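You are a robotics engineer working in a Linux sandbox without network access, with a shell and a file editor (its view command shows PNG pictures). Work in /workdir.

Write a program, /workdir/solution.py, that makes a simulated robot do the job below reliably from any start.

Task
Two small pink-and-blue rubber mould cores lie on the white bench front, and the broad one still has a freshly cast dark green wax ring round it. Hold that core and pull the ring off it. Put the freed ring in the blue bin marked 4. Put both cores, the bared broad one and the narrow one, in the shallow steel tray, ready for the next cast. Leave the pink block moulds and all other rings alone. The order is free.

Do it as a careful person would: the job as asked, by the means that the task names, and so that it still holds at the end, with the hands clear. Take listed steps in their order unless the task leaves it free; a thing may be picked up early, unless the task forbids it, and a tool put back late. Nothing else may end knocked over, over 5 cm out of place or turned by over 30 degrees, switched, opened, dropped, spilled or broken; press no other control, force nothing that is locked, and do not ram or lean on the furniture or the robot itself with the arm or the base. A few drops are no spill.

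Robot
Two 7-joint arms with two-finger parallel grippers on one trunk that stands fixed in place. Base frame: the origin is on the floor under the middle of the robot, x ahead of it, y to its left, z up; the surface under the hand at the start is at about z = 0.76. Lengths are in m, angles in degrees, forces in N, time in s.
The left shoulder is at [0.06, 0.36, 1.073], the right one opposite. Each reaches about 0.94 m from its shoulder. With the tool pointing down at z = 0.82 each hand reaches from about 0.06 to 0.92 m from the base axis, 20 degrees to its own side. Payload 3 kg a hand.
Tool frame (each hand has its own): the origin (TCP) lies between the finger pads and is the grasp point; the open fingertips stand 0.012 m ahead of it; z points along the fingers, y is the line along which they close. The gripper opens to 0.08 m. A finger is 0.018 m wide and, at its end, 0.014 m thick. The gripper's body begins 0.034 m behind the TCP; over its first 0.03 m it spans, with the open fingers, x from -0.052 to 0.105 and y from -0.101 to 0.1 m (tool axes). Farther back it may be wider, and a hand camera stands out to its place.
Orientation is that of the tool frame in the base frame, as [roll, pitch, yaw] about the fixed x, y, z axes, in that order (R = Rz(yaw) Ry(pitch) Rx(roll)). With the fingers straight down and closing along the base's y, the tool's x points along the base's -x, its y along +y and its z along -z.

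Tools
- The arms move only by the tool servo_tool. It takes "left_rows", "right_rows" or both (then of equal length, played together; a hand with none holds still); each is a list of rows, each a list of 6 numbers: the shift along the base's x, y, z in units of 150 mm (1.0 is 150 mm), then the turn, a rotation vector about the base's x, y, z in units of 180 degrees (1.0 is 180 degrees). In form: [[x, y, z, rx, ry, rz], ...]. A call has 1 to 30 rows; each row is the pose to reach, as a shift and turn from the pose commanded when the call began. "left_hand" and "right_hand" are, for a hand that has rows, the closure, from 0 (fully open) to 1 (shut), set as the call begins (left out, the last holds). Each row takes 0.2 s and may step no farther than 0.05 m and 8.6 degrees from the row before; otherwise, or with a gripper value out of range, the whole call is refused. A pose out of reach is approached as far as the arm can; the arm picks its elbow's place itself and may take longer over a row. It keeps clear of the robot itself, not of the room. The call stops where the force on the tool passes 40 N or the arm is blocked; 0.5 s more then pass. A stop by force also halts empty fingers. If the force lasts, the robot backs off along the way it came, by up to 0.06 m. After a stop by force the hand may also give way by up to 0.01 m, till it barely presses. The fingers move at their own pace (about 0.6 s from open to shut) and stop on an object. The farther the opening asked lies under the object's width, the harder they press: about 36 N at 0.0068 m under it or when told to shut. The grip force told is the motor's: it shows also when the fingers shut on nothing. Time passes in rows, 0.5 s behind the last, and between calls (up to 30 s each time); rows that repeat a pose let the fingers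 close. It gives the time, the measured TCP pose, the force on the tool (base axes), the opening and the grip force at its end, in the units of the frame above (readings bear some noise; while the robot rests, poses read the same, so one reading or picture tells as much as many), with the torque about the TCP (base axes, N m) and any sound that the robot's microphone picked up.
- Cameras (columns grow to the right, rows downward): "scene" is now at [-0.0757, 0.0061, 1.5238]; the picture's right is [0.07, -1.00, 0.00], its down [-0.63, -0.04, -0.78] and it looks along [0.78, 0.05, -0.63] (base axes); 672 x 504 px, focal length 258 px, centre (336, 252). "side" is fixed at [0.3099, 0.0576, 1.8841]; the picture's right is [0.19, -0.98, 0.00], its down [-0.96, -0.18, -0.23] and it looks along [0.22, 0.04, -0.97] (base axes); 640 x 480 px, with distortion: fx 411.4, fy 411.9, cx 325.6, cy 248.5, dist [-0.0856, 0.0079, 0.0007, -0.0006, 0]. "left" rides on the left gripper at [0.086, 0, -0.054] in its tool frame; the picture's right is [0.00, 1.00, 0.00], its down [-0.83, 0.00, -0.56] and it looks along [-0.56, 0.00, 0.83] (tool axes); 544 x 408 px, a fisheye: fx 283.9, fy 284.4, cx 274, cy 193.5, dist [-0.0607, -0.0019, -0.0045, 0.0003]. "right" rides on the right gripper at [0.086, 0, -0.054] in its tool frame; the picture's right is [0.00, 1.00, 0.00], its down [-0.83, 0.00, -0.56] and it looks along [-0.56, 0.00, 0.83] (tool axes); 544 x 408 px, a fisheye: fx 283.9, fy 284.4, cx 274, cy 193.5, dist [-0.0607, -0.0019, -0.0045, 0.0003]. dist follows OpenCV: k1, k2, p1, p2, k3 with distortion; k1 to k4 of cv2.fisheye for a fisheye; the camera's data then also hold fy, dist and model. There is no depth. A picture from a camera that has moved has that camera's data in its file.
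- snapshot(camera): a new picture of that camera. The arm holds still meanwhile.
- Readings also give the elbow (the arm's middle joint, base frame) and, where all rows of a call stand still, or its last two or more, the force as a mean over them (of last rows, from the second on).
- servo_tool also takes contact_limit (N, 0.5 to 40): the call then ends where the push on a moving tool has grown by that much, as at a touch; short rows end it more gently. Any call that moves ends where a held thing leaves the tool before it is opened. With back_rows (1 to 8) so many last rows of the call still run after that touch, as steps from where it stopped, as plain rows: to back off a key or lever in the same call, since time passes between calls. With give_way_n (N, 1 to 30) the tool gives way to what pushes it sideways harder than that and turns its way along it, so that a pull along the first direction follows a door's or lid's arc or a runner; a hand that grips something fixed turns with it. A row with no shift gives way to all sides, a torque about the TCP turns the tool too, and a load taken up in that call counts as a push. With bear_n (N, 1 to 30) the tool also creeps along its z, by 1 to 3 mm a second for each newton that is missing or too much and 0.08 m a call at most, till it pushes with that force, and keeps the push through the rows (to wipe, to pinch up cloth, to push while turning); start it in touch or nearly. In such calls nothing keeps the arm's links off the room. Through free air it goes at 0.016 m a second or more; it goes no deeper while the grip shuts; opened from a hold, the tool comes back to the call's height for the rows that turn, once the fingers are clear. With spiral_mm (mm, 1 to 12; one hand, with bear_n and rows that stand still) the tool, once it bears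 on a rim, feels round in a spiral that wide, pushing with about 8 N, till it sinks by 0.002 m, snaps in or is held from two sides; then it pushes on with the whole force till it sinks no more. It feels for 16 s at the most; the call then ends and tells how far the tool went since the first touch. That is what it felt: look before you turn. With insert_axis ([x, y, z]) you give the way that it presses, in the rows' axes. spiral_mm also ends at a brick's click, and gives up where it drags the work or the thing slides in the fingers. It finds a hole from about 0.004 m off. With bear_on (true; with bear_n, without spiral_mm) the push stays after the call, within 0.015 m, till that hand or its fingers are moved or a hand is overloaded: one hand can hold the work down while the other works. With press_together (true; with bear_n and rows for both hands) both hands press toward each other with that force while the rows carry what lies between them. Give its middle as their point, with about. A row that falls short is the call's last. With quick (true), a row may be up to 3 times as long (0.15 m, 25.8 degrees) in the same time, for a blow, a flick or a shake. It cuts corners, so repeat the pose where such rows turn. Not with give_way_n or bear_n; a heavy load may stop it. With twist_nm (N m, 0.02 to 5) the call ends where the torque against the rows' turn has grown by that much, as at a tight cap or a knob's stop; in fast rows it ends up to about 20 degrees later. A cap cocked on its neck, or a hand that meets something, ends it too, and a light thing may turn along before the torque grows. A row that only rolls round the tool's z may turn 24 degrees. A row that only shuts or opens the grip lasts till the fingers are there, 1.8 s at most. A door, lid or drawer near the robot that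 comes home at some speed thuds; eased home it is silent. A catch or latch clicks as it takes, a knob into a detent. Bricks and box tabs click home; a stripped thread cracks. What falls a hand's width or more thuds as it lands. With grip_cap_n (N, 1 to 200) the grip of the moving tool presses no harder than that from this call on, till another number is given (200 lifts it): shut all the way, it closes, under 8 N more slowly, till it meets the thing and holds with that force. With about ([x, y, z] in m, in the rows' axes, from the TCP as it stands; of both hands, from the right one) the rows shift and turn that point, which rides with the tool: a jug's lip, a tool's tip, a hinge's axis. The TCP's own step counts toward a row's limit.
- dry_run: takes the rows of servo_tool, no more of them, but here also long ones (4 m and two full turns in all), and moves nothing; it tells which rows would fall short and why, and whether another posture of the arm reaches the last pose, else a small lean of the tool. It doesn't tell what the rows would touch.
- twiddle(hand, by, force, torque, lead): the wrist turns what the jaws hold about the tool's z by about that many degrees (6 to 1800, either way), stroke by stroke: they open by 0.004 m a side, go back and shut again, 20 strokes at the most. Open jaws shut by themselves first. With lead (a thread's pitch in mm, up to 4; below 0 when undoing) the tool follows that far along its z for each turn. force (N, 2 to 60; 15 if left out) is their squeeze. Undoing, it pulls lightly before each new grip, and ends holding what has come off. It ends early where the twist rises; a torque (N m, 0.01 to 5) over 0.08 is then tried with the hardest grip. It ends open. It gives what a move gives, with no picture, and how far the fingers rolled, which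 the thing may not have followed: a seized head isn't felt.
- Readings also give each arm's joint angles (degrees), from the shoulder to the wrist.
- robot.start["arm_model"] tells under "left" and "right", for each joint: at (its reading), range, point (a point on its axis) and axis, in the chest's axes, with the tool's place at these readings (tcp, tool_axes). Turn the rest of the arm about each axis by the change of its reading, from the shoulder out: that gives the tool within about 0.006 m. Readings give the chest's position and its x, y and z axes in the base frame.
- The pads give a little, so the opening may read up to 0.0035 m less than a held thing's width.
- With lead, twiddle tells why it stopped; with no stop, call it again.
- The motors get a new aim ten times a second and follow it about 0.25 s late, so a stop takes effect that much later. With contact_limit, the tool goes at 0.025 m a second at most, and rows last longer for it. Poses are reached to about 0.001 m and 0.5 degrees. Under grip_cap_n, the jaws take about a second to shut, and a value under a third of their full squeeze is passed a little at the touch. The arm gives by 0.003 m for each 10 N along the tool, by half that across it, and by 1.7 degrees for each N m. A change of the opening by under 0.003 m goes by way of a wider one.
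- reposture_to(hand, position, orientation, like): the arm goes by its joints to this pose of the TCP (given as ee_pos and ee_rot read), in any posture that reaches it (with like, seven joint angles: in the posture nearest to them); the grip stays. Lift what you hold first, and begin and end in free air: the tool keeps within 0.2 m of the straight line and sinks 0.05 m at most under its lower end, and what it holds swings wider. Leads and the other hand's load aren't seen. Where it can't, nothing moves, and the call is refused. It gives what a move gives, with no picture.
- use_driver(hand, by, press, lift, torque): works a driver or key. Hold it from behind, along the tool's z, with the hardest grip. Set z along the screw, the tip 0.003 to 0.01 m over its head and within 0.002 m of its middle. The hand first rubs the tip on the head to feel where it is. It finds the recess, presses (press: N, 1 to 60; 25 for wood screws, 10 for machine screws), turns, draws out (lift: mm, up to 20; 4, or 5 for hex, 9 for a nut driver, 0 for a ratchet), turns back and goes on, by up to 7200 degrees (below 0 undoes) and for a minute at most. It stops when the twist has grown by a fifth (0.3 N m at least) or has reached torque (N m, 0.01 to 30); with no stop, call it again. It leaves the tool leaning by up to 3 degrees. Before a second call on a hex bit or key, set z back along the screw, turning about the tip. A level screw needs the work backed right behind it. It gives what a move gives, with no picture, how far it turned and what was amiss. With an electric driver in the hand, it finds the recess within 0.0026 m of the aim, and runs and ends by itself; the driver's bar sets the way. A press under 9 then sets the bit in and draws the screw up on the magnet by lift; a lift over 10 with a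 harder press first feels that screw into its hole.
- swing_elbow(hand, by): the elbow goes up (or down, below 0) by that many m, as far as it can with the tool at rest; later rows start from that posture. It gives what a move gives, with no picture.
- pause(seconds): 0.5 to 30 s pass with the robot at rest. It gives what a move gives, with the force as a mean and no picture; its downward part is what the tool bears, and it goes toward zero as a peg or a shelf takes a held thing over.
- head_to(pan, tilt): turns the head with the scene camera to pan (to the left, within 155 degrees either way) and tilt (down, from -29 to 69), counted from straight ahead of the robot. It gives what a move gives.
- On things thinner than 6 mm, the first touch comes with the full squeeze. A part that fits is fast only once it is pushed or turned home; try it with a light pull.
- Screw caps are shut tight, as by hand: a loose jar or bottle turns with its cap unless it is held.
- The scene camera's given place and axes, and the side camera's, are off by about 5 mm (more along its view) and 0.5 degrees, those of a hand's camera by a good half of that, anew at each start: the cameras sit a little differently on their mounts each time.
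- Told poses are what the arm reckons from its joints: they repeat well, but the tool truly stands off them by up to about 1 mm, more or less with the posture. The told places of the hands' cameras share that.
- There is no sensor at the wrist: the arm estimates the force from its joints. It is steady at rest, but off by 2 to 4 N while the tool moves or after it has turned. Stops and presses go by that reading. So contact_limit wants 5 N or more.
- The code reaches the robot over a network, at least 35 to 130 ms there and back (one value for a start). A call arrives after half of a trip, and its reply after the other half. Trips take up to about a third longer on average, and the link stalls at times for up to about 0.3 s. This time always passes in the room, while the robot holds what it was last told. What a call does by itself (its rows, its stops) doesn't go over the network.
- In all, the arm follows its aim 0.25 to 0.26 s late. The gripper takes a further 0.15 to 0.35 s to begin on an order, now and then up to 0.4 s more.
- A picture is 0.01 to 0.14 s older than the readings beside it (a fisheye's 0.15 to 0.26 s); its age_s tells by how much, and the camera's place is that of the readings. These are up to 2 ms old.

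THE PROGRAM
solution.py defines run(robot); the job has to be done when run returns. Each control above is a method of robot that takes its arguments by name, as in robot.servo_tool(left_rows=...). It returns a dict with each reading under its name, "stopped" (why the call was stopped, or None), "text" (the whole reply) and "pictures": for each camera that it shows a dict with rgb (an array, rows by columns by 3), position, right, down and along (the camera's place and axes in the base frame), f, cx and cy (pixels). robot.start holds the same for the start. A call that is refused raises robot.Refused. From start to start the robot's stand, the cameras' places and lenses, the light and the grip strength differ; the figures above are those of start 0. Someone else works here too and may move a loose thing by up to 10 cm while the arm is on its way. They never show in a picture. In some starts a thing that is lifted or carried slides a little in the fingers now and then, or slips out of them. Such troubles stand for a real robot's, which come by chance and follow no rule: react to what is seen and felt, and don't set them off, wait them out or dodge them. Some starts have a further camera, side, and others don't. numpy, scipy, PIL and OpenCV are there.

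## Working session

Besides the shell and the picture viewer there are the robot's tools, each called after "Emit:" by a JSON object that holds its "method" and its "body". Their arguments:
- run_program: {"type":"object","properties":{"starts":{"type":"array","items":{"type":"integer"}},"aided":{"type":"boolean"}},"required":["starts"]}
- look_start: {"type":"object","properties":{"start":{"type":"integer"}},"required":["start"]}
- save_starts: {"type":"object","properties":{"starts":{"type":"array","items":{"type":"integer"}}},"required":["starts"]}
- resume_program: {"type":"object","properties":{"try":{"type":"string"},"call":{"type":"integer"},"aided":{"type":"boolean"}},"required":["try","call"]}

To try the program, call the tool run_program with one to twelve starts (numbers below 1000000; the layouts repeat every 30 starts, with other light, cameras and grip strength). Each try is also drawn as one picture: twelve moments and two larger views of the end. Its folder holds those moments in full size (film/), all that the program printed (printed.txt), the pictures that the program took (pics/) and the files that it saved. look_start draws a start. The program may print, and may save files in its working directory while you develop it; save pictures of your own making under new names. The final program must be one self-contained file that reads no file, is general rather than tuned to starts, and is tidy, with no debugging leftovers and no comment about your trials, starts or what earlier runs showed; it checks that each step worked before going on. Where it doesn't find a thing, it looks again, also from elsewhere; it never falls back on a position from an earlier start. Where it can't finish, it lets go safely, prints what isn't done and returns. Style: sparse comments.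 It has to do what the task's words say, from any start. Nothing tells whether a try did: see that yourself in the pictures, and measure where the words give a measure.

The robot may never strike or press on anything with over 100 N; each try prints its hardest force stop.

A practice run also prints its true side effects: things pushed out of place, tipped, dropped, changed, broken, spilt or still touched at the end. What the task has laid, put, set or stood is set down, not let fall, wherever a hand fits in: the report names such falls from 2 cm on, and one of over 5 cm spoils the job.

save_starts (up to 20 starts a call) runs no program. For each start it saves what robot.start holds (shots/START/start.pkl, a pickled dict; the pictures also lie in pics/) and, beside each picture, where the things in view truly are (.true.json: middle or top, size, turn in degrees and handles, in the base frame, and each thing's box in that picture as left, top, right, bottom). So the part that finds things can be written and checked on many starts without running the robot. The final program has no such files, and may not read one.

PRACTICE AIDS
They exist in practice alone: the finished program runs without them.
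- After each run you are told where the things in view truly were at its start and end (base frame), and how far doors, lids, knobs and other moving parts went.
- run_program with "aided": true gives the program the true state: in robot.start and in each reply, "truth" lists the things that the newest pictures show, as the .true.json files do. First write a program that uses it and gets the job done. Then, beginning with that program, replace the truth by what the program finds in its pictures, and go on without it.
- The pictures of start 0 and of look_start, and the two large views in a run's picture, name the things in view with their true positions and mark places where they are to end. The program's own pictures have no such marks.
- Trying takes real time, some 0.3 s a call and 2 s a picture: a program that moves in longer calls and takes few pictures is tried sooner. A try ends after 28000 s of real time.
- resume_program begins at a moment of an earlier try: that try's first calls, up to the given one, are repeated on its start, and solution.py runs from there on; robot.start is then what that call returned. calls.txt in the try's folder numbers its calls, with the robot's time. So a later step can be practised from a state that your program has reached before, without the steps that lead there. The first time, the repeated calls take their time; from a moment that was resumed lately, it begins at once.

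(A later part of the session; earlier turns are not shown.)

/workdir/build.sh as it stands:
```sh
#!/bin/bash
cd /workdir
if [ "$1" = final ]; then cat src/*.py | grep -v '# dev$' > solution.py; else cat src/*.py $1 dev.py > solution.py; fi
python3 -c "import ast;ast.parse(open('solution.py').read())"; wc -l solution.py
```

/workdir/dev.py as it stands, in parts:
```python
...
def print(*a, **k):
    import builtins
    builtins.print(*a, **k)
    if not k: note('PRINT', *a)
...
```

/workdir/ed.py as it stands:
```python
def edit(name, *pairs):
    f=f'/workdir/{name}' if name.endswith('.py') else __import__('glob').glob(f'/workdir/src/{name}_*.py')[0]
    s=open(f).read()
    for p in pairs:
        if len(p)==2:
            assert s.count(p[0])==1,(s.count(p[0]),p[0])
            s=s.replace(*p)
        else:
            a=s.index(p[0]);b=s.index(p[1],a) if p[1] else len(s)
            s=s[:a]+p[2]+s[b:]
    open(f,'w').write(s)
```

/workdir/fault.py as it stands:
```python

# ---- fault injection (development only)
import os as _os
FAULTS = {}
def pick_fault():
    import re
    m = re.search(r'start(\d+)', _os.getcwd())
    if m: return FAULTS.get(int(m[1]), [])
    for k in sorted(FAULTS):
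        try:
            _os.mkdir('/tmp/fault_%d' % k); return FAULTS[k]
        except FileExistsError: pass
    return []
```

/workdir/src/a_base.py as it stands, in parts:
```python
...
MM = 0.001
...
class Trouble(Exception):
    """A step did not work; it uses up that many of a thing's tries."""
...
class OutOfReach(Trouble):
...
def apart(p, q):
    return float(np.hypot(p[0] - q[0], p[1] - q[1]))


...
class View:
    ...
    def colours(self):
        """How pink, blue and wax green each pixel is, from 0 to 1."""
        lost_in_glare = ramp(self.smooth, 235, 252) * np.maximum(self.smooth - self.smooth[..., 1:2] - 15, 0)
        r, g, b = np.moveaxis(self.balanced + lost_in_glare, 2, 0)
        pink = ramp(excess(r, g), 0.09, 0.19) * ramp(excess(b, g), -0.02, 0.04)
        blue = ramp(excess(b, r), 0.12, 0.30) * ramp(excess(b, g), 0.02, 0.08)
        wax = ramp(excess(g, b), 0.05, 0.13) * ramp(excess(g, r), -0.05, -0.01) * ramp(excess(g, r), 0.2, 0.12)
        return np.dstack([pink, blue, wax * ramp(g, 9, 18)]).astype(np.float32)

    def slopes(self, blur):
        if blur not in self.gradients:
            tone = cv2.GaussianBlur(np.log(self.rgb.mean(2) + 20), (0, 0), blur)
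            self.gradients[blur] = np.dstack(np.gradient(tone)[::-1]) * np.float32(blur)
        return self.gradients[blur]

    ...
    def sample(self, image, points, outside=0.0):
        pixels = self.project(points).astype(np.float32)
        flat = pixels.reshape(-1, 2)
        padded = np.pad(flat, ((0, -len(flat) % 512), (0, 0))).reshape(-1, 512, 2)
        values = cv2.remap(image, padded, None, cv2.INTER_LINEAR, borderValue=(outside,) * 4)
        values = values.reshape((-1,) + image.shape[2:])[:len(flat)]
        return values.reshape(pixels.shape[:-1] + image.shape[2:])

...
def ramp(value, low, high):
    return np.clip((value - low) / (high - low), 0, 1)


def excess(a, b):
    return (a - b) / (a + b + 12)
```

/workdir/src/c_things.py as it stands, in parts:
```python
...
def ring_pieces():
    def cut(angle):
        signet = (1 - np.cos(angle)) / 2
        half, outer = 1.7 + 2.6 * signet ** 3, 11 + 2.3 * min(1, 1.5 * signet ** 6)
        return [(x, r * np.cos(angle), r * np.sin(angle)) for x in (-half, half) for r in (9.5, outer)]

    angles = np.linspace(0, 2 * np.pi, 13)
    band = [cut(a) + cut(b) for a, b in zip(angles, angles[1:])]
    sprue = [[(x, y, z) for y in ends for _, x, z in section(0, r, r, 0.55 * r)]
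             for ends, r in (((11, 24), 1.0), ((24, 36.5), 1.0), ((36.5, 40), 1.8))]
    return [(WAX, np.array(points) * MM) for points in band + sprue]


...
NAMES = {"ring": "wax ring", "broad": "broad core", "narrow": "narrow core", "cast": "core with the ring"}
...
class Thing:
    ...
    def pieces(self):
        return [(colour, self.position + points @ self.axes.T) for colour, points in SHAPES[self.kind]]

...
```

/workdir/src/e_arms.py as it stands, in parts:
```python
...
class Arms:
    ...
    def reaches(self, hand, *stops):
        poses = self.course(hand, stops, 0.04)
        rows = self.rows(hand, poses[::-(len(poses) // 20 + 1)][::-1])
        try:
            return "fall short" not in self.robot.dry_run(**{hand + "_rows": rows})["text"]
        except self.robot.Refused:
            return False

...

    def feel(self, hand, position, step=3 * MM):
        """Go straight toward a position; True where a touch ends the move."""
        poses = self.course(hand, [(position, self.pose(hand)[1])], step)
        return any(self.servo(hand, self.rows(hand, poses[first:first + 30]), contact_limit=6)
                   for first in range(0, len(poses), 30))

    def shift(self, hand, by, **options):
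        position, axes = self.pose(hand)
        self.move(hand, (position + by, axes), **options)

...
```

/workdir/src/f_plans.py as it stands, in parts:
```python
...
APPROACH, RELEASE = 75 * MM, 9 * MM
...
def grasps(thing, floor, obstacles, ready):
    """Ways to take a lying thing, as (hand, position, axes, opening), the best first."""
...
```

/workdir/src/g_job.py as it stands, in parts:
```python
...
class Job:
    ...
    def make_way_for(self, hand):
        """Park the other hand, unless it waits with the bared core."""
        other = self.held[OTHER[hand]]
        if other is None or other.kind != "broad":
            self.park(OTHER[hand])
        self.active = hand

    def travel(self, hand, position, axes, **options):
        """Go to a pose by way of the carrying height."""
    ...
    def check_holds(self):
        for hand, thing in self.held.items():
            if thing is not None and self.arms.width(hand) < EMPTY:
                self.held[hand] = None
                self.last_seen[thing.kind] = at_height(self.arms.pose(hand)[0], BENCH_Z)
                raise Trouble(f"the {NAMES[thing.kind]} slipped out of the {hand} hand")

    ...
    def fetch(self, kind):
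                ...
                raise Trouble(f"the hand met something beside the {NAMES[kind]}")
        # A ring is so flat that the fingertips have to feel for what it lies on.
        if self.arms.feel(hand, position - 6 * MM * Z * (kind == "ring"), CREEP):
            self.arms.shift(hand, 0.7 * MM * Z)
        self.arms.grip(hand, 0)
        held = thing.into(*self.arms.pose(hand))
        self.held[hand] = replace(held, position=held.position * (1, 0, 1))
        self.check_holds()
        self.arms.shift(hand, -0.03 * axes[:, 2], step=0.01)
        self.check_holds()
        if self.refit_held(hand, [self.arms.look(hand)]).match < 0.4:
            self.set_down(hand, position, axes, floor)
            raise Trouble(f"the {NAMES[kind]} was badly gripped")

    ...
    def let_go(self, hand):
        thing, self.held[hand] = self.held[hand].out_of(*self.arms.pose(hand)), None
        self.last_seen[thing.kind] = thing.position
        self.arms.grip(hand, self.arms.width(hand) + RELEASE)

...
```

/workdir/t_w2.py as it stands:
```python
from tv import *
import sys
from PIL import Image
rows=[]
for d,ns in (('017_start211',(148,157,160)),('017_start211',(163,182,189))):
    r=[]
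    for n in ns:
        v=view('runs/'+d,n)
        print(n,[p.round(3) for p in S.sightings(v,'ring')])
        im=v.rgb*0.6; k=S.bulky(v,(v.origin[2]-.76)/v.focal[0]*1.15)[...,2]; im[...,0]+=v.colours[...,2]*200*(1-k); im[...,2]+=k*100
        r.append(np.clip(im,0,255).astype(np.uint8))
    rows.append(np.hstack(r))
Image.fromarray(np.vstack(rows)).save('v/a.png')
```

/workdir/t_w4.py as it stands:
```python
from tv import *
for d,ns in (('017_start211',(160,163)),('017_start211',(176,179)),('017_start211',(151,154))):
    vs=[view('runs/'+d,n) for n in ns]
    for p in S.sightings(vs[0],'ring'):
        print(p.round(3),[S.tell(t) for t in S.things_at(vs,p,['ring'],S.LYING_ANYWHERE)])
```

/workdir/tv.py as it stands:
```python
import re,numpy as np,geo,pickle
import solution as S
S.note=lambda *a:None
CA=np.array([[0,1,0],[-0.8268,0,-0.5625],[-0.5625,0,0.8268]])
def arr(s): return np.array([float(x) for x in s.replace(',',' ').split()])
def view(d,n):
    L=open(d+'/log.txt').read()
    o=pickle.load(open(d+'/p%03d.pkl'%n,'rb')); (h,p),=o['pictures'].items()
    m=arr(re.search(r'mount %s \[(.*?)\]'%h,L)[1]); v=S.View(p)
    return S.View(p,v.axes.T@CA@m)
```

View /workdir/v/a.png

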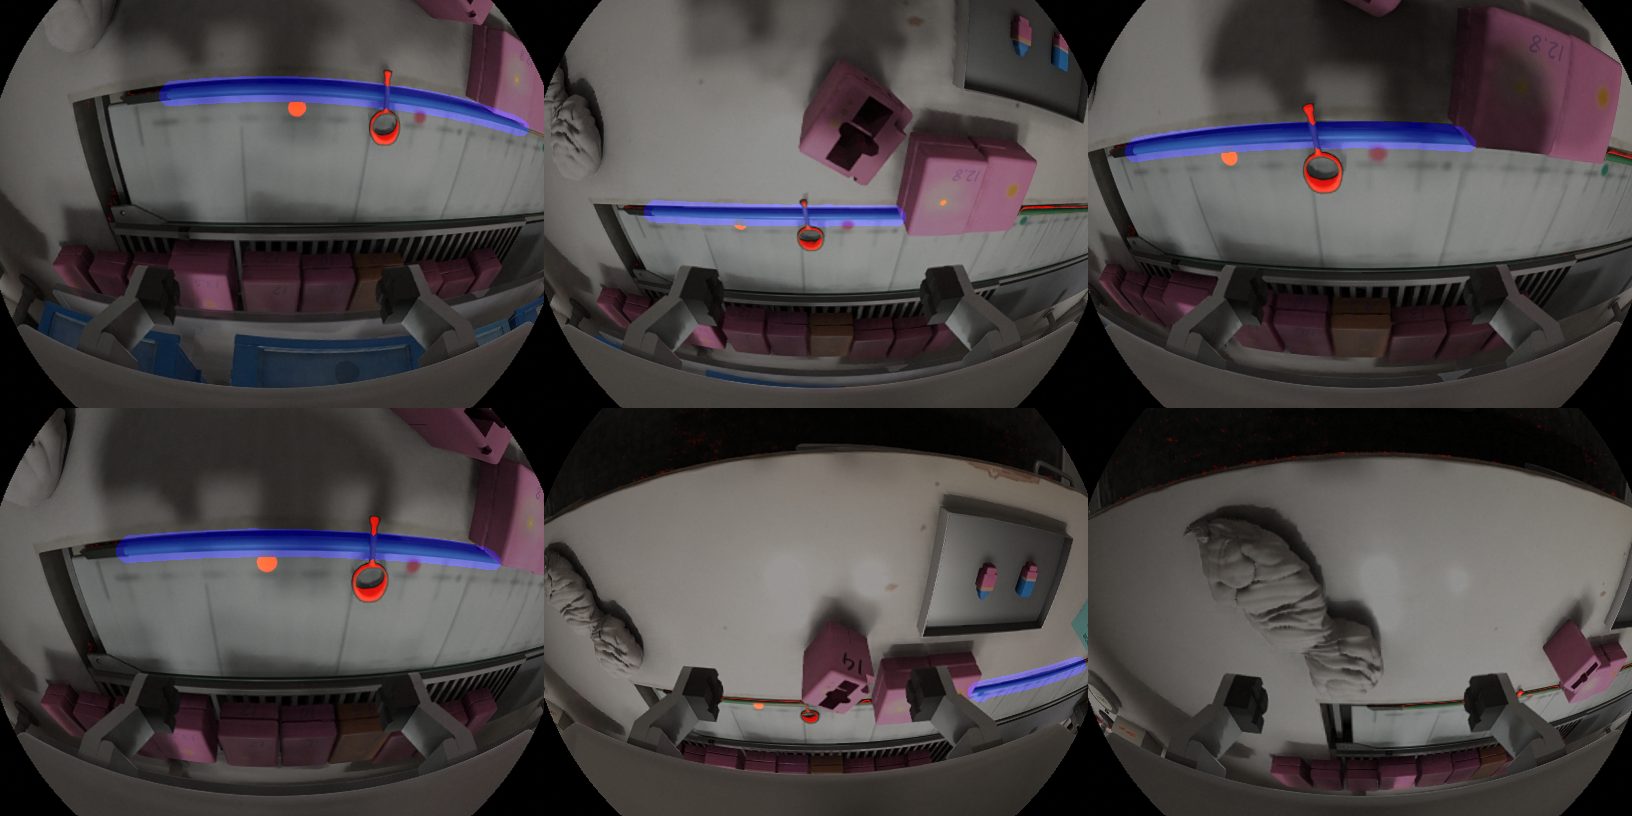

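```bash
cd /workdir; cat > t_w5.py <<'E'
from tv import *
import glob,cv2
from scipy.spatial.transform import Rotation as R
out=[];dots=[]
for d in sorted(glob.glob('runs/01[2-7]_start*')):
    L=open(d+'/log.txt').read().split('\n'); n=None; vals=[]
    for l in L:
        m=re.match(r'  #(\d+) snap',l)
        if m: n=int(m[1])
        m=re.match(r'(?:again|held \w+) (cast|ring) m=(\S+) \[(.*?)\] ypr=\[(.*?)\]',l)
        if m and float(m[2])>0.8:
            try: v=view(d,n)
            except Exception: continue
            t=S.Thing(m[1],arr(m[3]),R.from_euler('ZYX',arr(m[4]),degrees=True).as_matrix())
            pts=np.vstack([p.mean(0)[None] for c,p in t.pieces() if c==S.WAX])
            c=v.sample(v.balanced,pts); w=v.sample(v.colours,pts)[:,2]>0.5
            vals+=c[w].tolist()
    if vals:
        r,g,b=np.array(vals).T
        out.append((np.percentile(S.excess(g,b),[50,90,100]).round(2).tolist(),np.percentile(g-b,[50,100]).round().tolist(),np.percentile(g,[0,5,100]).round().tolist()))
out.sort()
for o in out[::4]+out[-3:]: print(o)
print(min(o[2][0] for o in out),max(o[1][1] for o in out))
E
python3 t_w5.py
```

```text
([0.12, 0.13, 0.13], [20.0, 33.0], [20.0, 24.0, 144.0])
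([0.12, 0.14, 0.15], [15.0, 31.0], [20.0, 34.0, 131.0])
([0.12, 0.15, 0.18], [16.0, 30.0], [24.0, 32.0, 134.0])
([0.13, 0.15, 0.16], [13.0, 29.0], [16.0, 31.0, 118.0])
([0.13, 0.15, 0.17], [14.0, 30.0], [17.0, 21.0, 130.0])
([0.13, 0.15, 0.18], [13.0, 30.0], [17.0, 31.0, 132.0])
([0.13, 0.15, 0.21], [15.0, 34.0], [23.0, 26.0, 155.0])
([0.13, 0.17, 0.21], [13.0, 34.0], [18.0, 24.0, 160.0])
([0.14, 0.16, 0.17], [14.0, 32.0], [19.0, 27.0, 132.0])
([0.14, 0.16, 0.18], [13.0, 31.0], [14.0, 24.0, 136.0])
([0.14, 0.16, 0.18], [15.0, 28.0], [17.0, 35.0, 118.0])
([0.14, 0.17, 0.26], [16.0, 38.0], [20.0, 30.0, 161.0])
14.0 38.0
```

```bash
cd /workdir; cat > /tmp/e.py <<'E'
from ed import edit
edit('a',("        wax = ramp(excess(g, b), 0.05","    def slopes",'''        olive = band(excess(g, b), 0.05, 0.13, 0.22, 0.27) * band(excess(g, r), -0.05, -0.01, 0.12, 0.2)
        return np.dstack([pink, blue, olive * band(g, 9, 18, 165, 190)]).astype(np.float32)

'''),
("def excess(a, b):",'''def band(value, none_below, full_from, full_to, none_above):
    return ramp(value, none_below, full_from) * ramp(value, none_above, full_to)


def excess(a, b):'''))
edit('c',("    band = [cut(a)","    hoop = [cut(a)"),("for points in band + sprue","for points in hoop + sprue"))
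edit('e',("""    def feel(self, hand, position, step=3 * MM):""","""    def feel(self, hand, position, step=3 * MM, force=6):"""),("contact_limit=6)","contact_limit=force)"))
edit('g',("""        self.arms.shift(hand, -0.03 * axes[:, 2], step=0.01)
        self.check_holds()
""","""        stuck = self.arms.feel(hand, position - 0.03 * axes[:, 2], 5 * MM, force=15)
        self.check_holds()
        if stuck:
            self.let_go(hand)
            raise Trouble(f"the {NAMES[kind]} did not come up")
"""))
E
PYTHONPATH=. python3 /tmp/e.py;./build.sh "fault.py f1.py"; python3 t_w2.py; python3 t_w4.py
cat > f1.py <<'E'
FAULTS.update({210: [(('ring bin_ring', 1), 'left', 0.7, 0.008)], 211: [(('ring bin_ring', 2), 'left', 0, 0.008)], 212: [(('ring bin_ring', 1), 'left', 0.4, 0.008)],
 213: [(('ring bin_ring', 1), 'left', 0.55, 0.008)], 214: [(('ring bin_ring', 2), 'left', 0.5, 0.008)], 215: [(('ring bin_ring', 3), 'left', 0.2, 0.008)]})
E
./build.sh "fault.py f1.py"
```

```text
1452 solution.py
148 [array([ 0.62 , -0.12 ,  0.766]), array([ 0.633, -0.059,  0.766])]
157 [array([0.601, 0.196, 0.766]), array([ 0.631, -0.057,  0.766])]
160 [array([ 0.593, -0.062,  0.766]), array([ 0.631, -0.057,  0.766]), array([0.604, 0.178, 0.766])]
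163 [array([ 0.631, -0.058,  0.766])]
182 [array([ 0.612, -0.08 ,  0.766])]
189 [array([ 0.597, -0.041,  0.766]), array([ 0.595, -0.175,  0.766])]
[ 0.593 -0.062  0.766] []
[ 0.631 -0.057  0.766] ['ring m=0.89 [ 0.6299 -0.0578  0.7617] ypr=[ -20.   88. -150.] bot=0.7576']
[0.604 0.178 0.766] ['ring m=0.79 [0.5979 0.2006 0.7794] ypr=[-174.   -1.  -15.] bot=0.7675']
[ 0.592 -0.062  0.766] []
[0.601 0.179 0.766] []
[ 0.63  -0.057  0.766] ['ring m=0.89 [ 0.6282 -0.0583  0.7623] ypr=[-91.  88. 141.] bot=0.7578']
[ 0.594 -0.061  0.766] []
[ 0.631 -0.057  0.766] ['ring m=0.87 [ 0.6298 -0.0573  0.7617] ypr=[ 62.  88. -69.] bot=0.7577', 'ring m=0.77 [ 0.652  -0.0459  0.7423] ypr=[-37. -12. -24.] bot=0.7243']
1452 solution.py
```

Emit:
{"method": "run_program", "body": {"starts": [210,211,212,213,214,215], "aided": true}}

```text
start 210: the program ran to its end; ended at 221 s after 165 calls; force stops 0; side effects: ring work was dropped, not set down; freshly cast wax ring was let fall 16 cm into its place; picture: runs/018_start210/film.png
truly, at the start (base frame, m): broad mould core middle [0.398, 0.008, 0.769], turned 22.0 degrees; freshly cast wax ring middle [0.402, 0.024, 0.772], turned 22.0 degrees; parts bin marked four top [0.78, -0.008, 0.864], turned -100.0 degrees; steel ring tray top [0.39, 0.22, 0.763], turned -90.0 degrees; narrow mould core middle [0.462, -0.074, 0.766], turned -79.0 degrees; wax ring middle [0.773, 0.278, 0.896], turned -16.0 degrees; emergency stop middle [0.605, -0.437, 1.057], slid to 0.0 (shut 0.0, open 0.007); wax ring middle [0.772, 0.296, 0.896], turned 173.0 degrees; wax ring middle [0.778, 0.272, 0.89], turned -160.0 degrees; wax ring middle [0.746, 0.315, 0.885], turned -114.0 degrees; wax ring middle [0.765, 0.285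, 0.881], turned -137.0 degrees; wax ring middle [0.767, 0.275, 0.883], turned 163.0 degrees; wax ring middle [0.769, 0.307, 0.88], turned 97.0 degrees; stop key middle [0.706, -0.325, 0.989], slid to -0.0 (shut 0.0, open 0.002); start key middle [0.726, -0.303, 0.989], slid to -0.0 (shut 0.0, open 0.002); back key middle [0.686, -0.347, 0.989], slid to -0.0 (shut 0.0, open 0.002)
truly, at the end (base frame, m): broad mould core middle [0.398, 0.244, 0.769], turned -177.0 degrees; freshly cast wax ring middle [0.652, -0.009, 0.76], turned 160.0 degrees; parts bin marked four top [0.78, -0.008, 0.864], turned -100.0 degrees; steel ring tray top [0.39, 0.22, 0.763], turned -90.0 degrees; narrow mould core middle [0.391, 0.196, 0.769], turned -90.0 degrees; emergency stop middle [0.605, -0.437, 1.057], slid to 0.0 (shut 0.0, open 0.007); power switch middle [0.595, -0.428, 0.964], turned to 90.0 degrees (shut 0.0, open 90.0); heat key middle [0.647, -0.39, 0.989], slid to -0.0 (shut 0.0, open 0.002); zero key middle [0.643, -0.387, 0.963], slid to -0.0 (shut 0.0, open 0.002); work card middle [0.445, 0.486, 0.76], its own corners [[0.434, 0.576, 0.76], [0.364, 0.445, 0.761], [0.457, 0.396, 0.76], [0.526, 0.527, 0.76]], 100% lying open; sample case lid middle [0.374, 0.655, 0.789], turned to -0.0 degrees (shut 0.0, open 105.0); fan key middle [0.667, -0.368, 0.989], slid to -0.0 (shut 0.0, open 0.002); time minus key middle [0.662, -0.365, 0.963], slid to -0.0 (shut 0.0, open 0.002); sample case middle [0.375, 0.655, 0.773], turned -90.0 degrees; wax ring middle [0.519, 0.576, 0.776], turned -87.0 degrees; ring mould middle [0.507, 0.575, 0.77], turned -87.0 degrees
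truly, parts that move: emergency stop slides from 0 (shut) to 7 (open) mm: 0 at the start, 0 to 0 on the way, 0 at the end; stop key slides from 0 (shut) to 2 (open) mm: -0 at the start, -0 to -0 on the way, -0 at the end; start key slides from 0 (shut) to 2 (open) mm: -0 at the start, -0 to -0 on the way, -0 at the end; back key slides from 0 (shut) to 2 (open) mm: -0 at the start, -0 to -0 on the way, -0 at the end; power switch turns from 0 (shut) to 90 (open) degrees: 90 at the start, 90 to 90 on the way, 90 at the end; heat key slides from 0 (shut) to 2 (open) mm: -0 at the start, -0 to -0 on the way, -0 at the end; zero key slides from 0 (shut) to 2 (open) mm: -0 at the start, -0 to -0 on the way, -0 at the end; shallow bench drawer slides from 0 (shut) to 155 (open) mm: 0 at the start, 0 to 0 on the way, 0 at the end
Setback: the wax ring slipped out of the left hand.
Setback: no hand can get at the wax ring.
Setback: no hand can get at the wax ring.
Setback: no hand can get at the wax ring.
Not done: the ring is not in bin 4.

start 211: the program ran to its end; ended at 358 s after 261 calls; force stops 0; side effects: freshly cast wax ring was let fall 3 cm into its place; picture: runs/018_start211/film.png
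truly, at the start (base frame, m): broad mould core middle [0.448, -0.092, 0.769], turned 22.0 degrees; freshly cast wax ring middle [0.452, -0.076, 0.772], turned 22.0 degrees; parts bin marked four top [0.83, -0.109, 0.864], turned -100.0 degrees; steel ring tray top [0.44, 0.12, 0.763], turned -90.0 degrees; narrow mould core middle [0.512, -0.174, 0.766], turned -79.0 degrees; emergency stop middle [0.655, -0.537, 1.057], slid to 0.0 (shut 0.0, open 0.007); fan key middle [0.716, -0.469, 0.989], slid to -0.0 (shut 0.0, open 0.002); back key middle [0.736, -0.447, 0.989], slid to -0.0 (shut 0.0, open 0.002); heat key middle [0.697, -0.491, 0.989], slid to -0.0 (shut 0.0, open 0.002); stop key middle [0.756, -0.425, 0.989], slid to -0.0 (shut 0.0, open 0.002); mould top middle [0.567, 0.088, 0.786], turned -91.0 degrees; start key middle [0.776, -0.403, 0.989], slid to -0.0 (shut 0.0, open 0.002); wax ring middle [0.796, 0.215, 0.885], turned -114.0 degrees; time minus key middle [0.712, -0.465, 0.963], slid to -0.0 (shut 0.0, open 0.002); time plus key middle [0.732, -0.443, 0.963], slid to -0.0 (shut 0.0, open 0.002); mould top middle [0.565, 0.035, 0.789], turned -91.0 degrees
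truly, at the end (base frame, m): broad mould core middle [0.451, 0.145, 0.769], turned -178.0 degrees; freshly cast wax ring middle [0.776, -0.103, 0.872], turned 114.0 degrees; parts bin marked four top [0.83, -0.109, 0.864], turned -100.0 degrees; steel ring tray top [0.44, 0.12, 0.763], turned -90.0 degrees; narrow mould core middle [0.444, 0.096, 0.769], turned -90.0 degrees; emergency stop middle [0.655, -0.537, 1.057], slid to 0.0 (shut 0.0, open 0.007); sample case lid middle [0.424, 0.555, 0.789], turned to -0.0 degrees (shut 0.0, open 105.0); power switch middle [0.645, -0.528, 0.964], turned to 90.0 degrees (shut 0.0, open 90.0); sample case middle [0.425, 0.555, 0.773], turned -90.0 degrees; heat key middle [0.697, -0.491, 0.989], slid to -0.0 (shut 0.0, open 0.002); zero key middle [0.692, -0.487, 0.963], slid to -0.0 (shut 0.0, open 0.002); work card middle [0.495, 0.386, 0.76], its own corners [[0.484, 0.476, 0.76], [0.414, 0.345, 0.761], [0.507, 0.296, 0.76], [0.577, 0.426, 0.76]], 100% lying open; talc pouch middle [0.474, -0.296, 0.778]; wax ring middle [0.569, 0.475, 0.776], turned -87.0 degrees; ring mould middle [0.558, 0.475, 0.77], turned -87.0 degrees; mould top middle [0.545, 0.533, 0.769], turned -79.0 degrees
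truly, parts that move: emergency stop slides from 0 (shut) to 7 (open) mm: 0 at the start, 0 to 0 on the way, 0 at the end; fan key slides from 0 (shut) to 2 (open) mm: -0 at the start, -0 to -0 on the way, -0 at the end; back key slides from 0 (shut) to 2 (open) mm: -0 at the start, -0 to -0 on the way, -0 at the end; heat key slides from 0 (shut) to 2 (open) mm: -0 at the start, -0 to -0 on the way, -0 at the end; stop key slides from 0 (shut) to 2 (open) mm: -0 at the start, -0 to -0 on the way, -0 at the end; start key slides from 0 (shut) to 2 (open) mm: -0 at the start, -0 to -0 on the way, -0 at the end; time minus key slides from 0 (shut) to 2 (open) mm: -0 at the start, -0 to -0 on the way, -0 at the end; time plus key slides from 0 (shut) to 2 (open) mm: -0 at the start, -0 to -0 on the way, -0 at the end
Setback: the wax ring slipped out of the left hand.
Setback: the hand met something beside the wax ring.
Setback: the hand met something beside the wax ring.
Setback: the hand met something beside the wax ring.
Setback: the hand met something beside the wax ring.
Setback: the hand met something beside the wax ring.
Done.

start 212: the program ran to its end; ended at 256 s after 197 calls; force stops 0; side effects: ring work was dropped, not set down; freshly cast wax ring was let fall 15 cm into its place; picture: runs/018_start212/film.png
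truly, at the start (base frame, m): broad mould core middle [0.498, -0.042, 0.769], turned 22.0 degrees; freshly cast wax ring middle [0.502, -0.026, 0.772], turned 22.0 degrees; parts bin marked four top [0.88, -0.058, 0.864], turned -100.0 degrees; steel ring tray top [0.49, 0.17, 0.763], turned -90.0 degrees; narrow mould core middle [0.562, -0.124, 0.766], turned -79.0 degrees; emergency stop middle [0.705, -0.487, 1.057], slid to 0.0 (shut 0.0, open 0.007); heat key middle [0.747, -0.44, 0.989], slid to -0.0 (shut 0.0, open 0.002); fan key middle [0.767, -0.418, 0.989], slid to -0.0 (shut 0.0, open 0.002); power switch middle [0.695, -0.478, 0.964], turned to 90.0 degrees (shut 0.0, open 90.0); back key middle [0.786, -0.397, 0.989], slid to -0.0 (shut 0.0, open 0.002); zero key middle [0.743, -0.437, 0.963], slid to -0.0 (shut 0.0, open 0.002); time minus key middle [0.762, -0.415, 0.963], slid to -0.0 (shut 0.0, open 0.002); stop key middle [0.806, -0.375, 0.989], slid to -0.0 (shut 0.0, open 0.002); time plus key middle [0.782, -0.393, 0.963], slid to -0.0 (shut 0.0, open 0.002); start key middle [0.826, -0.353, 0.989], slid to -0.0 (shut 0.0, open 0.002); temp minus key middle [0.802, -0.371, 0.963], slid to -0.0 (shut 0.0, open 0.002)
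truly, at the end (base frame, m): broad mould core middle [0.499, 0.204, 0.769], turned 180.0 degrees; freshly cast wax ring middle [0.628, -0.008, 0.768], turned -5.0 degrees; parts bin marked four top [0.88, -0.058, 0.864], turned -100.0 degrees; steel ring tray top [0.49, 0.17, 0.763], turned -90.0 degrees; narrow mould core middle [0.492, 0.149, 0.769], turned -91.0 degrees; sample case lid middle [0.474, 0.605, 0.789], turned to -0.0 degrees (shut 0.0, open 105.0); emergency stop middle [0.705, -0.487, 1.057], slid to 0.0 (shut 0.0, open 0.007); sample case middle [0.475, 0.605, 0.773], turned -90.0 degrees; power switch middle [0.695, -0.478, 0.964], turned to 90.0 degrees (shut 0.0, open 90.0); work card middle [0.545, 0.436, 0.76], its own corners [[0.534, 0.526, 0.76], [0.464, 0.395, 0.761], [0.557, 0.346, 0.76], [0.626, 0.477, 0.76]], 100% lying open; wax ring middle [0.619, 0.526, 0.776], turned -87.0 degrees; ring mould middle [0.607, 0.525, 0.77], turned -87.0 degrees; heat key middle [0.747, -0.44, 0.989], slid to -0.0 (shut 0.0, open 0.002); zero key middle [0.743, -0.437, 0.963], slid to -0.0 (shut 0.0, open 0.002); mould top middle [0.595, 0.583, 0.769], turned -79.0 degrees; talc pouch middle [0.524, -0.246, 0.778]
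truly, parts that move: emergency stop slides from 0 (shut) to 7 (open) mm: 0 at the start, 0 to 0 on the way, 0 at the end; heat key slides from 0 (shut) to 2 (open) mm: -0 at the start, -0 to -0 on the way, -0 at the end; fan key slides from 0 (shut) to 2 (open) mm: -0 at the start, -0 to -0 on the way, -0 at the end; power switch turns from 0 (shut) to 90 (open) degrees: 90 at the start, 90 to 90 on the way, 90 at the end; back key slides from 0 (shut) to 2 (open) mm: -0 at the start, -0 to -0 on the way, -0 at the end; zero key slides from 0 (shut) to 2 (open) mm: -0 at the start, -0 to -0 on the way, -0 at the end; time minus key slides from 0 (shut) to 2 (open) mm: -0 at the start, -0 to -0 on the way, -0 at the end; stop key slides from 0 (shut) to 2 (open) mm: -0 at the start, -0 to -0 on the way, -0 at the end
Setback: the wax ring slipped out of the left hand.
Setback: the left arm fell short.
Setback: the left arm fell short.
Setback: the left arm fell short.
Setback: the left arm fell short.
Setback: the left arm fell short.
Setback: the left arm fell short.
Not done: the ring is not in bin 4.

start 213: the program ran to its end; ended at 243 s after 172 calls; force stops 0; side effects: none; picture: runs/018_start213/film.png
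truly, at the start (base frame, m): broad mould core middle [0.448, 0.008, 0.769], turned 22.0 degrees; freshly cast wax ring middle [0.452, 0.024, 0.772], turned 22.0 degrees; parts bin marked four top [0.83, -0.008, 0.864], turned -100.0 degrees; steel ring tray top [0.44, 0.22, 0.763], turned -90.0 degrees; narrow mould core middle [0.512, -0.074, 0.766], turned -79.0 degrees; emergency stop middle [0.655, -0.437, 1.057], slid to 0.0 (shut 0.0, open 0.007); back key middle [0.736, -0.347, 0.989], slid to -0.0 (shut 0.0, open 0.002); fan key middle [0.717, -0.368, 0.989], slid to -0.0 (shut 0.0, open 0.002); stop key middle [0.756, -0.325, 0.989], slid to -0.0 (shut 0.0, open 0.002); heat key middle [0.697, -0.39, 0.989], slid to -0.0 (shut 0.0, open 0.002); start key middle [0.776, -0.303, 0.989], slid to -0.0 (shut 0.0, open 0.002); time plus key middle [0.732, -0.343, 0.963], slid to -0.0 (shut 0.0, open 0.002); time minus key middle [0.712, -0.365, 0.963], slid to -0.0 (shut 0.0, open 0.002); temp minus key middle [0.752, -0.321, 0.963], slid to -0.0 (shut 0.0, open 0.002); zero key middle [0.693, -0.387, 0.963], slid to -0.0 (shut 0.0, open 0.002); temp plus key middle [0.771, -0.299, 0.963], slid to -0.0 (shut 0.0, open 0.002)
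truly, at the end (base frame, m): broad mould core middle [0.447, 0.242, 0.769], turned 179.0 degrees; freshly cast wax ring middle [0.752, -0.028, 0.868], turned -40.0 degrees; parts bin marked four top [0.83, -0.008, 0.864], turned -100.0 degrees; steel ring tray top [0.44, 0.22, 0.763], turned -90.0 degrees; narrow mould core middle [0.441, 0.195, 0.769], turned -90.0 degrees; emergency stop middle [0.655, -0.437, 1.057], slid to 0.0 (shut 0.0, open 0.007); power switch middle [0.645, -0.428, 0.964], turned to 90.0 degrees (shut 0.0, open 90.0); sample case lid middle [0.424, 0.655, 0.789], turned to -0.0 degrees (shut 0.0, open 105.0); work card middle [0.495, 0.486, 0.76], its own corners [[0.484, 0.576, 0.76], [0.414, 0.445, 0.761], [0.507, 0.396, 0.76], [0.576, 0.527, 0.76]], 100% lying open; sample case middle [0.425, 0.655, 0.773], turned -90.0 degrees; heat key middle [0.697, -0.39, 0.989], slid to -0.0 (shut 0.0, open 0.002); zero key middle [0.693, -0.387, 0.963], slid to -0.0 (shut 0.0, open 0.002); wax ring middle [0.569, 0.576, 0.776], turned -87.0 degrees; ring mould middle [0.557, 0.575, 0.77], turned -87.0 degrees; fan key middle [0.717, -0.368, 0.989], slid to -0.0 (shut 0.0, open 0.002); time minus key middle [0.712, -0.365, 0.963], slid to -0.0 (shut 0.0, open 0.002)
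truly, parts that move: emergency stop slides from 0 (shut) to 7 (open) mm: 0 at the start, 0 to 0 on the way, 0 at the end; back key slides from 0 (shut) to 2 (open) mm: -0 at the start, -0 to -0 on the way, -0 at the end; fan key slides from 0 (shut) to 2 (open) mm: -0 at the start, -0 to -0 on the way, -0 at the end; stop key slides from 0 (shut) to 2 (open) mm: -0 at the start, -0 to -0 on the way, -0 at the end; heat key slides from 0 (shut) to 2 (open) mm: -0 at the start, -0 to -0 on the way, -0 at the end; start key slides from 0 (shut) to 2 (open) mm: -0 at the start, -0 to -0 on the way, -0 at the end; time plus key slides from 0 (shut) to 2 (open) mm: -0 at the start, -0 to -0 on the way, -0 at the end; time minus key slides from 0 (shut) to 2 (open) mm: -0 at the start, -0 to -0 on the way, -0 at the end
Setback: the wax ring slipped out of the left hand.
Done.

start 214: the program ran to its end; ended at 242 s after 174 calls; force stops 0; side effects: ring work was dropped, not set down; freshly cast wax ring was let fall 17 cm into its place; picture: runs/018_start214/film.png
truly, at the start (base frame, m): broad mould core middle [0.448, -0.042, 0.769], turned 22.0 degrees; freshly cast wax ring middle [0.452, -0.026, 0.772], turned 22.0 degrees; parts bin marked four top [0.83, -0.058, 0.864], turned -100.0 degrees; steel ring tray top [0.44, 0.17, 0.763], turned -90.0 degrees; narrow mould core middle [0.512, -0.124, 0.766], turned -79.0 degrees; emergency stop middle [0.655, -0.487, 1.057], slid to 0.0 (shut 0.0, open 0.007); heat key middle [0.697, -0.44, 0.989], slid to -0.0 (shut 0.0, open 0.002); fan key middle [0.717, -0.418, 0.989], slid to -0.0 (shut 0.0, open 0.002); back key middle [0.736, -0.397, 0.989], slid to -0.0 (shut 0.0,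 open 0.002); stop key middle [0.756, -0.375, 0.989], slid to -0.0 (shut 0.0, open 0.002); power switch middle [0.645, -0.478, 0.964], turned to 90.0 degrees (shut 0.0, open 90.0); zero key middle [0.693, -0.437, 0.963], slid to -0.0 (shut 0.0, open 0.002); time minus key middle [0.712, -0.415, 0.963], slid to -0.0 (shut 0.0, open 0.002); start key middle [0.776, -0.353, 0.989], slid to -0.0 (shut 0.0, open 0.002); time plus key middle [0.732, -0.393, 0.963], slid to -0.0 (shut 0.0, open 0.002); temp minus key middle [0.752, -0.371, 0.963], slid to -0.0 (shut 0.0, open 0.002)
truly, at the end (base frame, m): broad mould core middle [0.439, 0.194, 0.769], turned -179.0 degrees; freshly cast wax ring middle [0.675, -0.029, 0.76], turned 178.0 degrees; parts bin marked four top [0.83, -0.058, 0.864], turned -100.0 degrees; steel ring tray top [0.44, 0.17, 0.763], turned -90.0 degrees; narrow mould core middle [0.444, 0.146, 0.769], turned -90.0 degrees; emergency stop middle [0.655, -0.487, 1.057], slid to 0.0 (shut 0.0, open 0.007); power switch middle [0.645, -0.478, 0.964], turned to 90.0 degrees (shut 0.0, open 90.0); sample case lid middle [0.424, 0.605, 0.789], turned to -0.0 degrees (shut 0.0, open 105.0); sample case middle [0.425, 0.605, 0.773], turned -90.0 degrees; work card middle [0.495, 0.436, 0.76], its own corners [[0.484, 0.526, 0.76], [0.414, 0.395, 0.761], [0.507, 0.346, 0.76], [0.576, 0.477, 0.76]], 100% lying open; heat key middle [0.697, -0.44, 0.989], slid to -0.0 (shut 0.0, open 0.002); zero key middle [0.693, -0.437, 0.963], slid to -0.0 (shut 0.0, open 0.002); wax ring middle [0.569, 0.526, 0.776], turned -87.0 degrees; ring mould middle [0.557, 0.525, 0.77], turned -87.0 degrees; fan key middle [0.717, -0.418, 0.989], slid to -0.0 (shut 0.0, open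 0.002); mould top middle [0.545, 0.583, 0.769], turned -79.0 degrees
truly, parts that move: emergency stop slides from 0 (shut) to 7 (open) mm: 0 at the start, 0 to 0 on the way, 0 at the end; heat key slides from 0 (shut) to 2 (open) mm: -0 at the start, -0 to -0 on the way, -0 at the end; fan key slides from 0 (shut) to 2 (open) mm: -0 at the start, -0 to -0 on the way, -0 at the end; back key slides from 0 (shut) to 2 (open) mm: -0 at the start, -0 to -0 on the way, -0 at the end; stop key slides from 0 (shut) to 2 (open) mm: -0 at the start, -0 to -0 on the way, -0 at the end; power switch turns from 0 (shut) to 90 (open) degrees: 90 at the start, 90 to 90 on the way, 90 at the end; zero key slides from 0 (shut) to 2 (open) mm: -0 at the start, -0 to -0 on the way, -0 at the end; time minus key slides from 0 (shut) to 2 (open) mm: -0 at the start, -0 to -0 on the way, -0 at the end
Setback: the wax ring slipped out of the left hand.
Setback: no hand can get at the wax ring.
Setback: no hand can get at the wax ring.
Setback: no hand can get at the wax ring.
Not done: the ring is not in bin 4.

start 215: the program ran to its end; ended at 249 s after 178 calls; force stops 0; side effects: ring work was dropped, not set down; freshly cast wax ring was let fall 13 cm into its place; picture: runs/018_start215/film.png
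truly, at the start (base frame, m): broad mould core middle [0.398, 0.008, 0.769], turned 22.0 degrees; freshly cast wax ring middle [0.402, 0.024, 0.772], turned 22.0 degrees; parts bin marked four top [0.78, -0.008, 0.864], turned -100.0 degrees; steel ring tray top [0.39, 0.22, 0.763], turned -90.0 degrees; narrow mould core middle [0.462, -0.074, 0.766], turned -79.0 degrees; start key middle [0.726, -0.303, 0.989], slid to -0.0 (shut 0.0, open 0.002); stop key middle [0.706, -0.325, 0.989], slid to -0.0 (shut 0.0, open 0.002); back key middle [0.686, -0.347, 0.989], slid to -0.0 (shut 0.0, open 0.002); temp plus key middle [0.721, -0.299, 0.963], slid to -0.0 (shut 0.0, open 0.002); fan key middle [0.667, -0.368, 0.989], slid to -0.0 (shut 0.0, open 0.002); temp minus key middle [0.702, -0.321, 0.963], slid to -0.0 (shut 0.0, open 0.002); time plus key middle [0.682, -0.343, 0.963], slid to -0.0 (shut 0.0, open 0.002); emergency stop middle [0.605, -0.437, 1.057], slid to 0.0 (shut 0.0, open 0.007); heat key middle [0.647, -0.39, 0.989], slid to -0.0 (shut 0.0, open 0.002); first program key middle [0.717, -0.295, 0.936], slid to -0.0 (shut 0.0, open 0.002); time minus key middle [0.662, -0.365, 0.963], slid to -0.0 (shut 0.0, open 0.002)
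truly, at the end (base frame, m): broad mould core middle [0.386, 0.246, 0.769], turned 180.0 degrees; freshly cast wax ring middle [0.637, -0.024, 0.76], turned 77.0 degrees; parts bin marked four top [0.78, -0.008, 0.864], turned -100.0 degrees; steel ring tray top [0.39, 0.22, 0.763], turned -90.0 degrees; narrow mould core middle [0.394, 0.196, 0.769], turned -90.0 degrees; emergency stop middle [0.605, -0.437, 1.057], slid to 0.0 (shut 0.0, open 0.007); power switch middle [0.595, -0.428, 0.964], turned to 90.0 degrees (shut 0.0, open 90.0); heat key middle [0.647, -0.39, 0.989], slid to -0.0 (shut 0.0, open 0.002); zero key middle [0.643, -0.387, 0.963], slid to -0.0 (shut 0.0, open 0.002); work card middle [0.445, 0.486, 0.76], its own corners [[0.434, 0.576, 0.76], [0.364, 0.445, 0.761], [0.457, 0.396, 0.76], [0.526, 0.527, 0.76]], 100% lying open; sample case lid middle [0.374, 0.655, 0.789], turned to -0.0 degrees (shut 0.0, open 105.0); fan key middle [0.667, -0.368, 0.989], slid to -0.0 (shut 0.0, open 0.002); time minus key middle [0.662, -0.365, 0.963], slid to -0.0 (shut 0.0, open 0.002); sample case middle [0.375, 0.655, 0.773], turned -90.0 degrees; ring mould middle [0.507, 0.575, 0.77], turned -87.0 degrees; back key middle [0.686, -0.347, 0.989], slid to -0.0 (shut 0.0, open 0.002)
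truly, parts that move: start key slides from 0 (shut) to 2 (open) mm: -0 at the start, -0 to -0 on the way, -0 at the end; stop key slides from 0 (shut) to 2 (open) mm: -0 at the start, -0 to -0 on the way, -0 at the end; back key slides from 0 (shut) to 2 (open) mm: -0 at the start, -0 to -0 on the way, -0 at the end; temp plus key slides from 0 (shut) to 2 (open) mm: -0 at the start, -0 to -0 on the way, -0 at the end; fan key slides from 0 (shut) to 2 (open) mm: -0 at the start, -0 to -0 on the way, -0 at the end; temp minus key slides from 0 (shut) to 2 (open) mm: -0 at the start, -0 to -0 on the way, -0 at the end; time plus key slides from 0 (shut) to 2 (open) mm: -0 at the start, -0 to -0 on the way, -0 at the end; emergency stop slides from 0 (shut) to 7 (open) mm: 0 at the start, 0 to 0 on the way, 0 at the end
Setback: the wax ring slipped out of the left hand.
Setback: no hand can get at the wax ring.
Setback: no hand can get at the wax ring.
Setback: no hand can get at the wax ring.
Not done: the ring is not in bin 4.
```

```bash
cd /workdir; for s in 211 212 214 215; do echo == $s; awk '/STEP ring fetch/{p++} p>=1 && p<=2' runs/018_start$s/log.txt | grep -E -A4 '^inspect|^again' | grep -v -E 'snap|^--|STEP' | cut -c1-200 | head -14; done
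```

```text
== 211
inspect 2 [ 0.6534 -0.0768  0.7698] ring m=0.99 [ 0.6533 -0.0767  0.768 ] ypr=[-95.   1. -12.] bot=0.7572
grasps [(15.4, 'right', 0.04), (16.4, 'left', 0.04), (16.5, 'right', 0.04), (17.5, 'left', 0.04)] -0.0006
  #146 servo r 6 t 199.2 [0.6317, -0.0747, 0.8484] [-180, 15, 175] F [1.0, 0.2, -0.2] w 0.0 0.0398 q [33, 30, -6, 117, -15, 22, 46] 
again ring m=0.99 [ 0.6506 -0.0764  0.77  ] ypr=[-95.   1. -13.] bot=0.7592
  #149 servo r 19 t 204.9 [0.6438, -0.0758, 0.7967] [-180, 15, 175] F [-0.6, -0.4, 0.0] w 0.0 0.0398 q [32, 38, -6, 113, -15, 18, 47] 
again ring m=0.99 [ 0.6494 -0.076   0.7698] ypr=[-95.   1. -12.] bot=0.7590
  #152 servo r 8 t 208.6 [0.6468, -0.0756, 0.7819] [180, 14, 175] F [0.6, -0.3, -0.2] w 0.0 0.0398 q [31, 40, -5, 111, -14, 17, 46] stopped in row 8 (right hand): TOUCH
PRINT Setback: the hand met something beside the wax ring.
  #153 servo r 7 t 210.6 [0.6329, -0.0765, 0.8856] [-180, 0, 180] F [-0.8, -0.6, -1.0] w 0.0 0.0798 q [23, 29, 3, 107, -3, 44, 28] 
inspect 2 [ 0.6532 -0.0768  0.7701] ring m=0.99 [ 0.6532 -0.0766  0.7682] ypr=[-95.   1. -12.] bot=0.7573
grasps [(15.9, 'right', 0.04), (16.5, 'right', 0.04), (16.9, 'left', 0.04), (17.5, 'left', 0.04)] -0.0008
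  #163 servo r 7 t 221.5 [0.631, -0.0746, 0.848] [-180, 15, 174] F [0.1, -0.1, -0.4] w 0.0 0.0398 q [33, 30, -6, 116, -14, 22, 46] 
again ring m=0.99 [ 0.6511 -0.0763  0.7701] ypr=[-95.   1. -12.] bot=0.7593
  #166 servo r 19 t 227.2 [0.6442, -0.0753, 0.7966] [-180, 15, 174] F [1.1, 0.0, 0.3] w 0.0 0.0398 q [32, 38, -6, 112, -14, 18, 46] 
== 212
inspect 2 [ 0.6141 -0.0064  0.7738] ring m=0.99 [ 0.6144 -0.0064  0.772 ] ypr=[-95.  -1. -14.] bot=0.7608
grasps [(4.7, 'left', 0.04), (5.1, 'right', 0.04), (16.0, 'left', 0.04), (16.4, 'right', 0.04)] 0.0094
  #136 servo r 17 t 187.5 [0.3303, -0.4805, 1.1002] [180, 0, -180] F [2.4, 0.6, -0.6] w 0.0 0.08 q [-11, -50, -11, 156, -9, 73, -16] 
  #138 servo l 19 t 192.0 [0.6397, -0.0234, 0.8536] [180, -29, 141] F [-2.5, 0.8, 0.6] w 0.04 0.08 q [32, 75, 8, 27, -10, 108, -3] 
PRINT Setback: the left arm fell short.
inspect 2 [ 0.6127 -0.0071  0.7744] ring m=0.93 [ 0.6139 -0.0071  0.7717] ypr=[-94.  -2. -14.] bot=0.7602
grasps [(3.7, 'left', 0.04), (6.0, 'right', 0.04), (14.6, 'left', 0.04), (17.0, 'right', 0.04)] 0.0101
  #149 servo l 9 t 203.8 [0.6447, -0.0341, 0.85] [179, -27, 145] F [-2.5, 1.7, 0.2] w 0.04 0.08 q [33, 76, 7, 25, -8, 106, 0] 
PRINT Setback: the left arm fell short.
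== 214
inspect 2 [ 0.6704 -0.0366  0.766 ] ring m=0.88 [ 0.6756 -0.0432  0.7594] ypr=[-31.  83. -29.] bot=0.7550
grasps [] []
PRINT Setback: no hand can get at the wax ring.
  #145 servo r 10 t 205.8 [0.7635, -0.087, 1.0605] [-180, 20, 170] F [0.3, 0.0, 0.1] w 0.0 0.0798 q [24, 29, -1, 84, -14, 51, 40] 
inspect 2 [ 0.6759 -0.0398  0.7583] ring m=0.89 [ 0.6754 -0.0434  0.7596] ypr=[-50.  85. -48.] bot=0.7552
grasps [] []
PRINT Setback: no hand can get at the wax ring.
== 215
inspect 2 [ 0.6469 -0.0266  0.7604] ring m=0.85 [ 0.6514 -0.028   0.7602] ypr=[ -7.  85. -84.] bot=0.7553
grasps [] []
PRINT Setback: no hand can get at the wax ring.
  #149 servo r 10 t 214.6 [0.7139, -0.0378, 1.0606] [180, 20, 170] F [-1.7, -1.5, -0.6] w 0.0 0.0801 q [35, 25, -8, 91, -12, 49, 45] 
inspect 2 [ 0.645  -0.0271  0.7618] ring m=0.87 [ 0.6504 -0.0281  0.7613] ypr=[  4.  86. -72.] bot=0.7565
grasps [] []
PRINT Setback: no hand can get at the wax ring.
```

```bash
cd /workdir; cat > /tmp/e.py <<'E'
from ed import edit
edit('f',("def grasps(thing, floor, obstacles, ready):","def grasps(thing, floor, obstacles, ready, tried):"),
("""        plans.append((cost, hand, position, axes, opening))""","""        cost += 8 * sum(apart(position, p) < 0.01 and (axes * a).sum() > 2.96 for p, a in tried)
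        plans.append((cost, hand, position, axes, opening))"""),
("for askew in (0, -35, 35)]","for askew in askews]"),
("""        length, pinches = thing.axes[:, 1], [(askew""","""        askews = (0, -20, 20, -40, 40) if abs(thing.axes[2, 0]) > 0.7 else (0, -20, 20)
        length, pinches = thing.axes[:, 1], [(askew"""))
edit('g',("""        self.active = "right"
""","""        self.active, self.blocked = "right", []
"""),
("        for hand, position, axes, opening in grasps(","        for back in (0.022",'''        for hand, position, axes, opening in grasps(thing, floor, obstacles, self.active, self.blocked)[:16]:
            self.make_way_for(hand)
            if self.arms.reaches(hand, (position - APPROACH * axes[:, 2], axes), (position, axes)):
                return self.pick_up(hand, thing, position, axes, opening, floor)
        raise OutOfReach(f"no hand can get at the {NAMES[kind]}")

    def pick_up(self, hand, thing, position, axes, opening, floor):
        kind = thing.kind
        self.blocked.append((position, axes))
        self.travel(hand, position - APPROACH * axes[:, 2], axes, opening=opening)
        self.blocked.pop()
'''),
("""                raise Trouble(f"the hand met something beside""","""                self.blocked.append((position, axes))
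                raise Trouble(f"the hand met something beside"""))
E
PYTHONPATH=. python3 /tmp/e.py;./build.sh
```

```text
1444 solution.py
```

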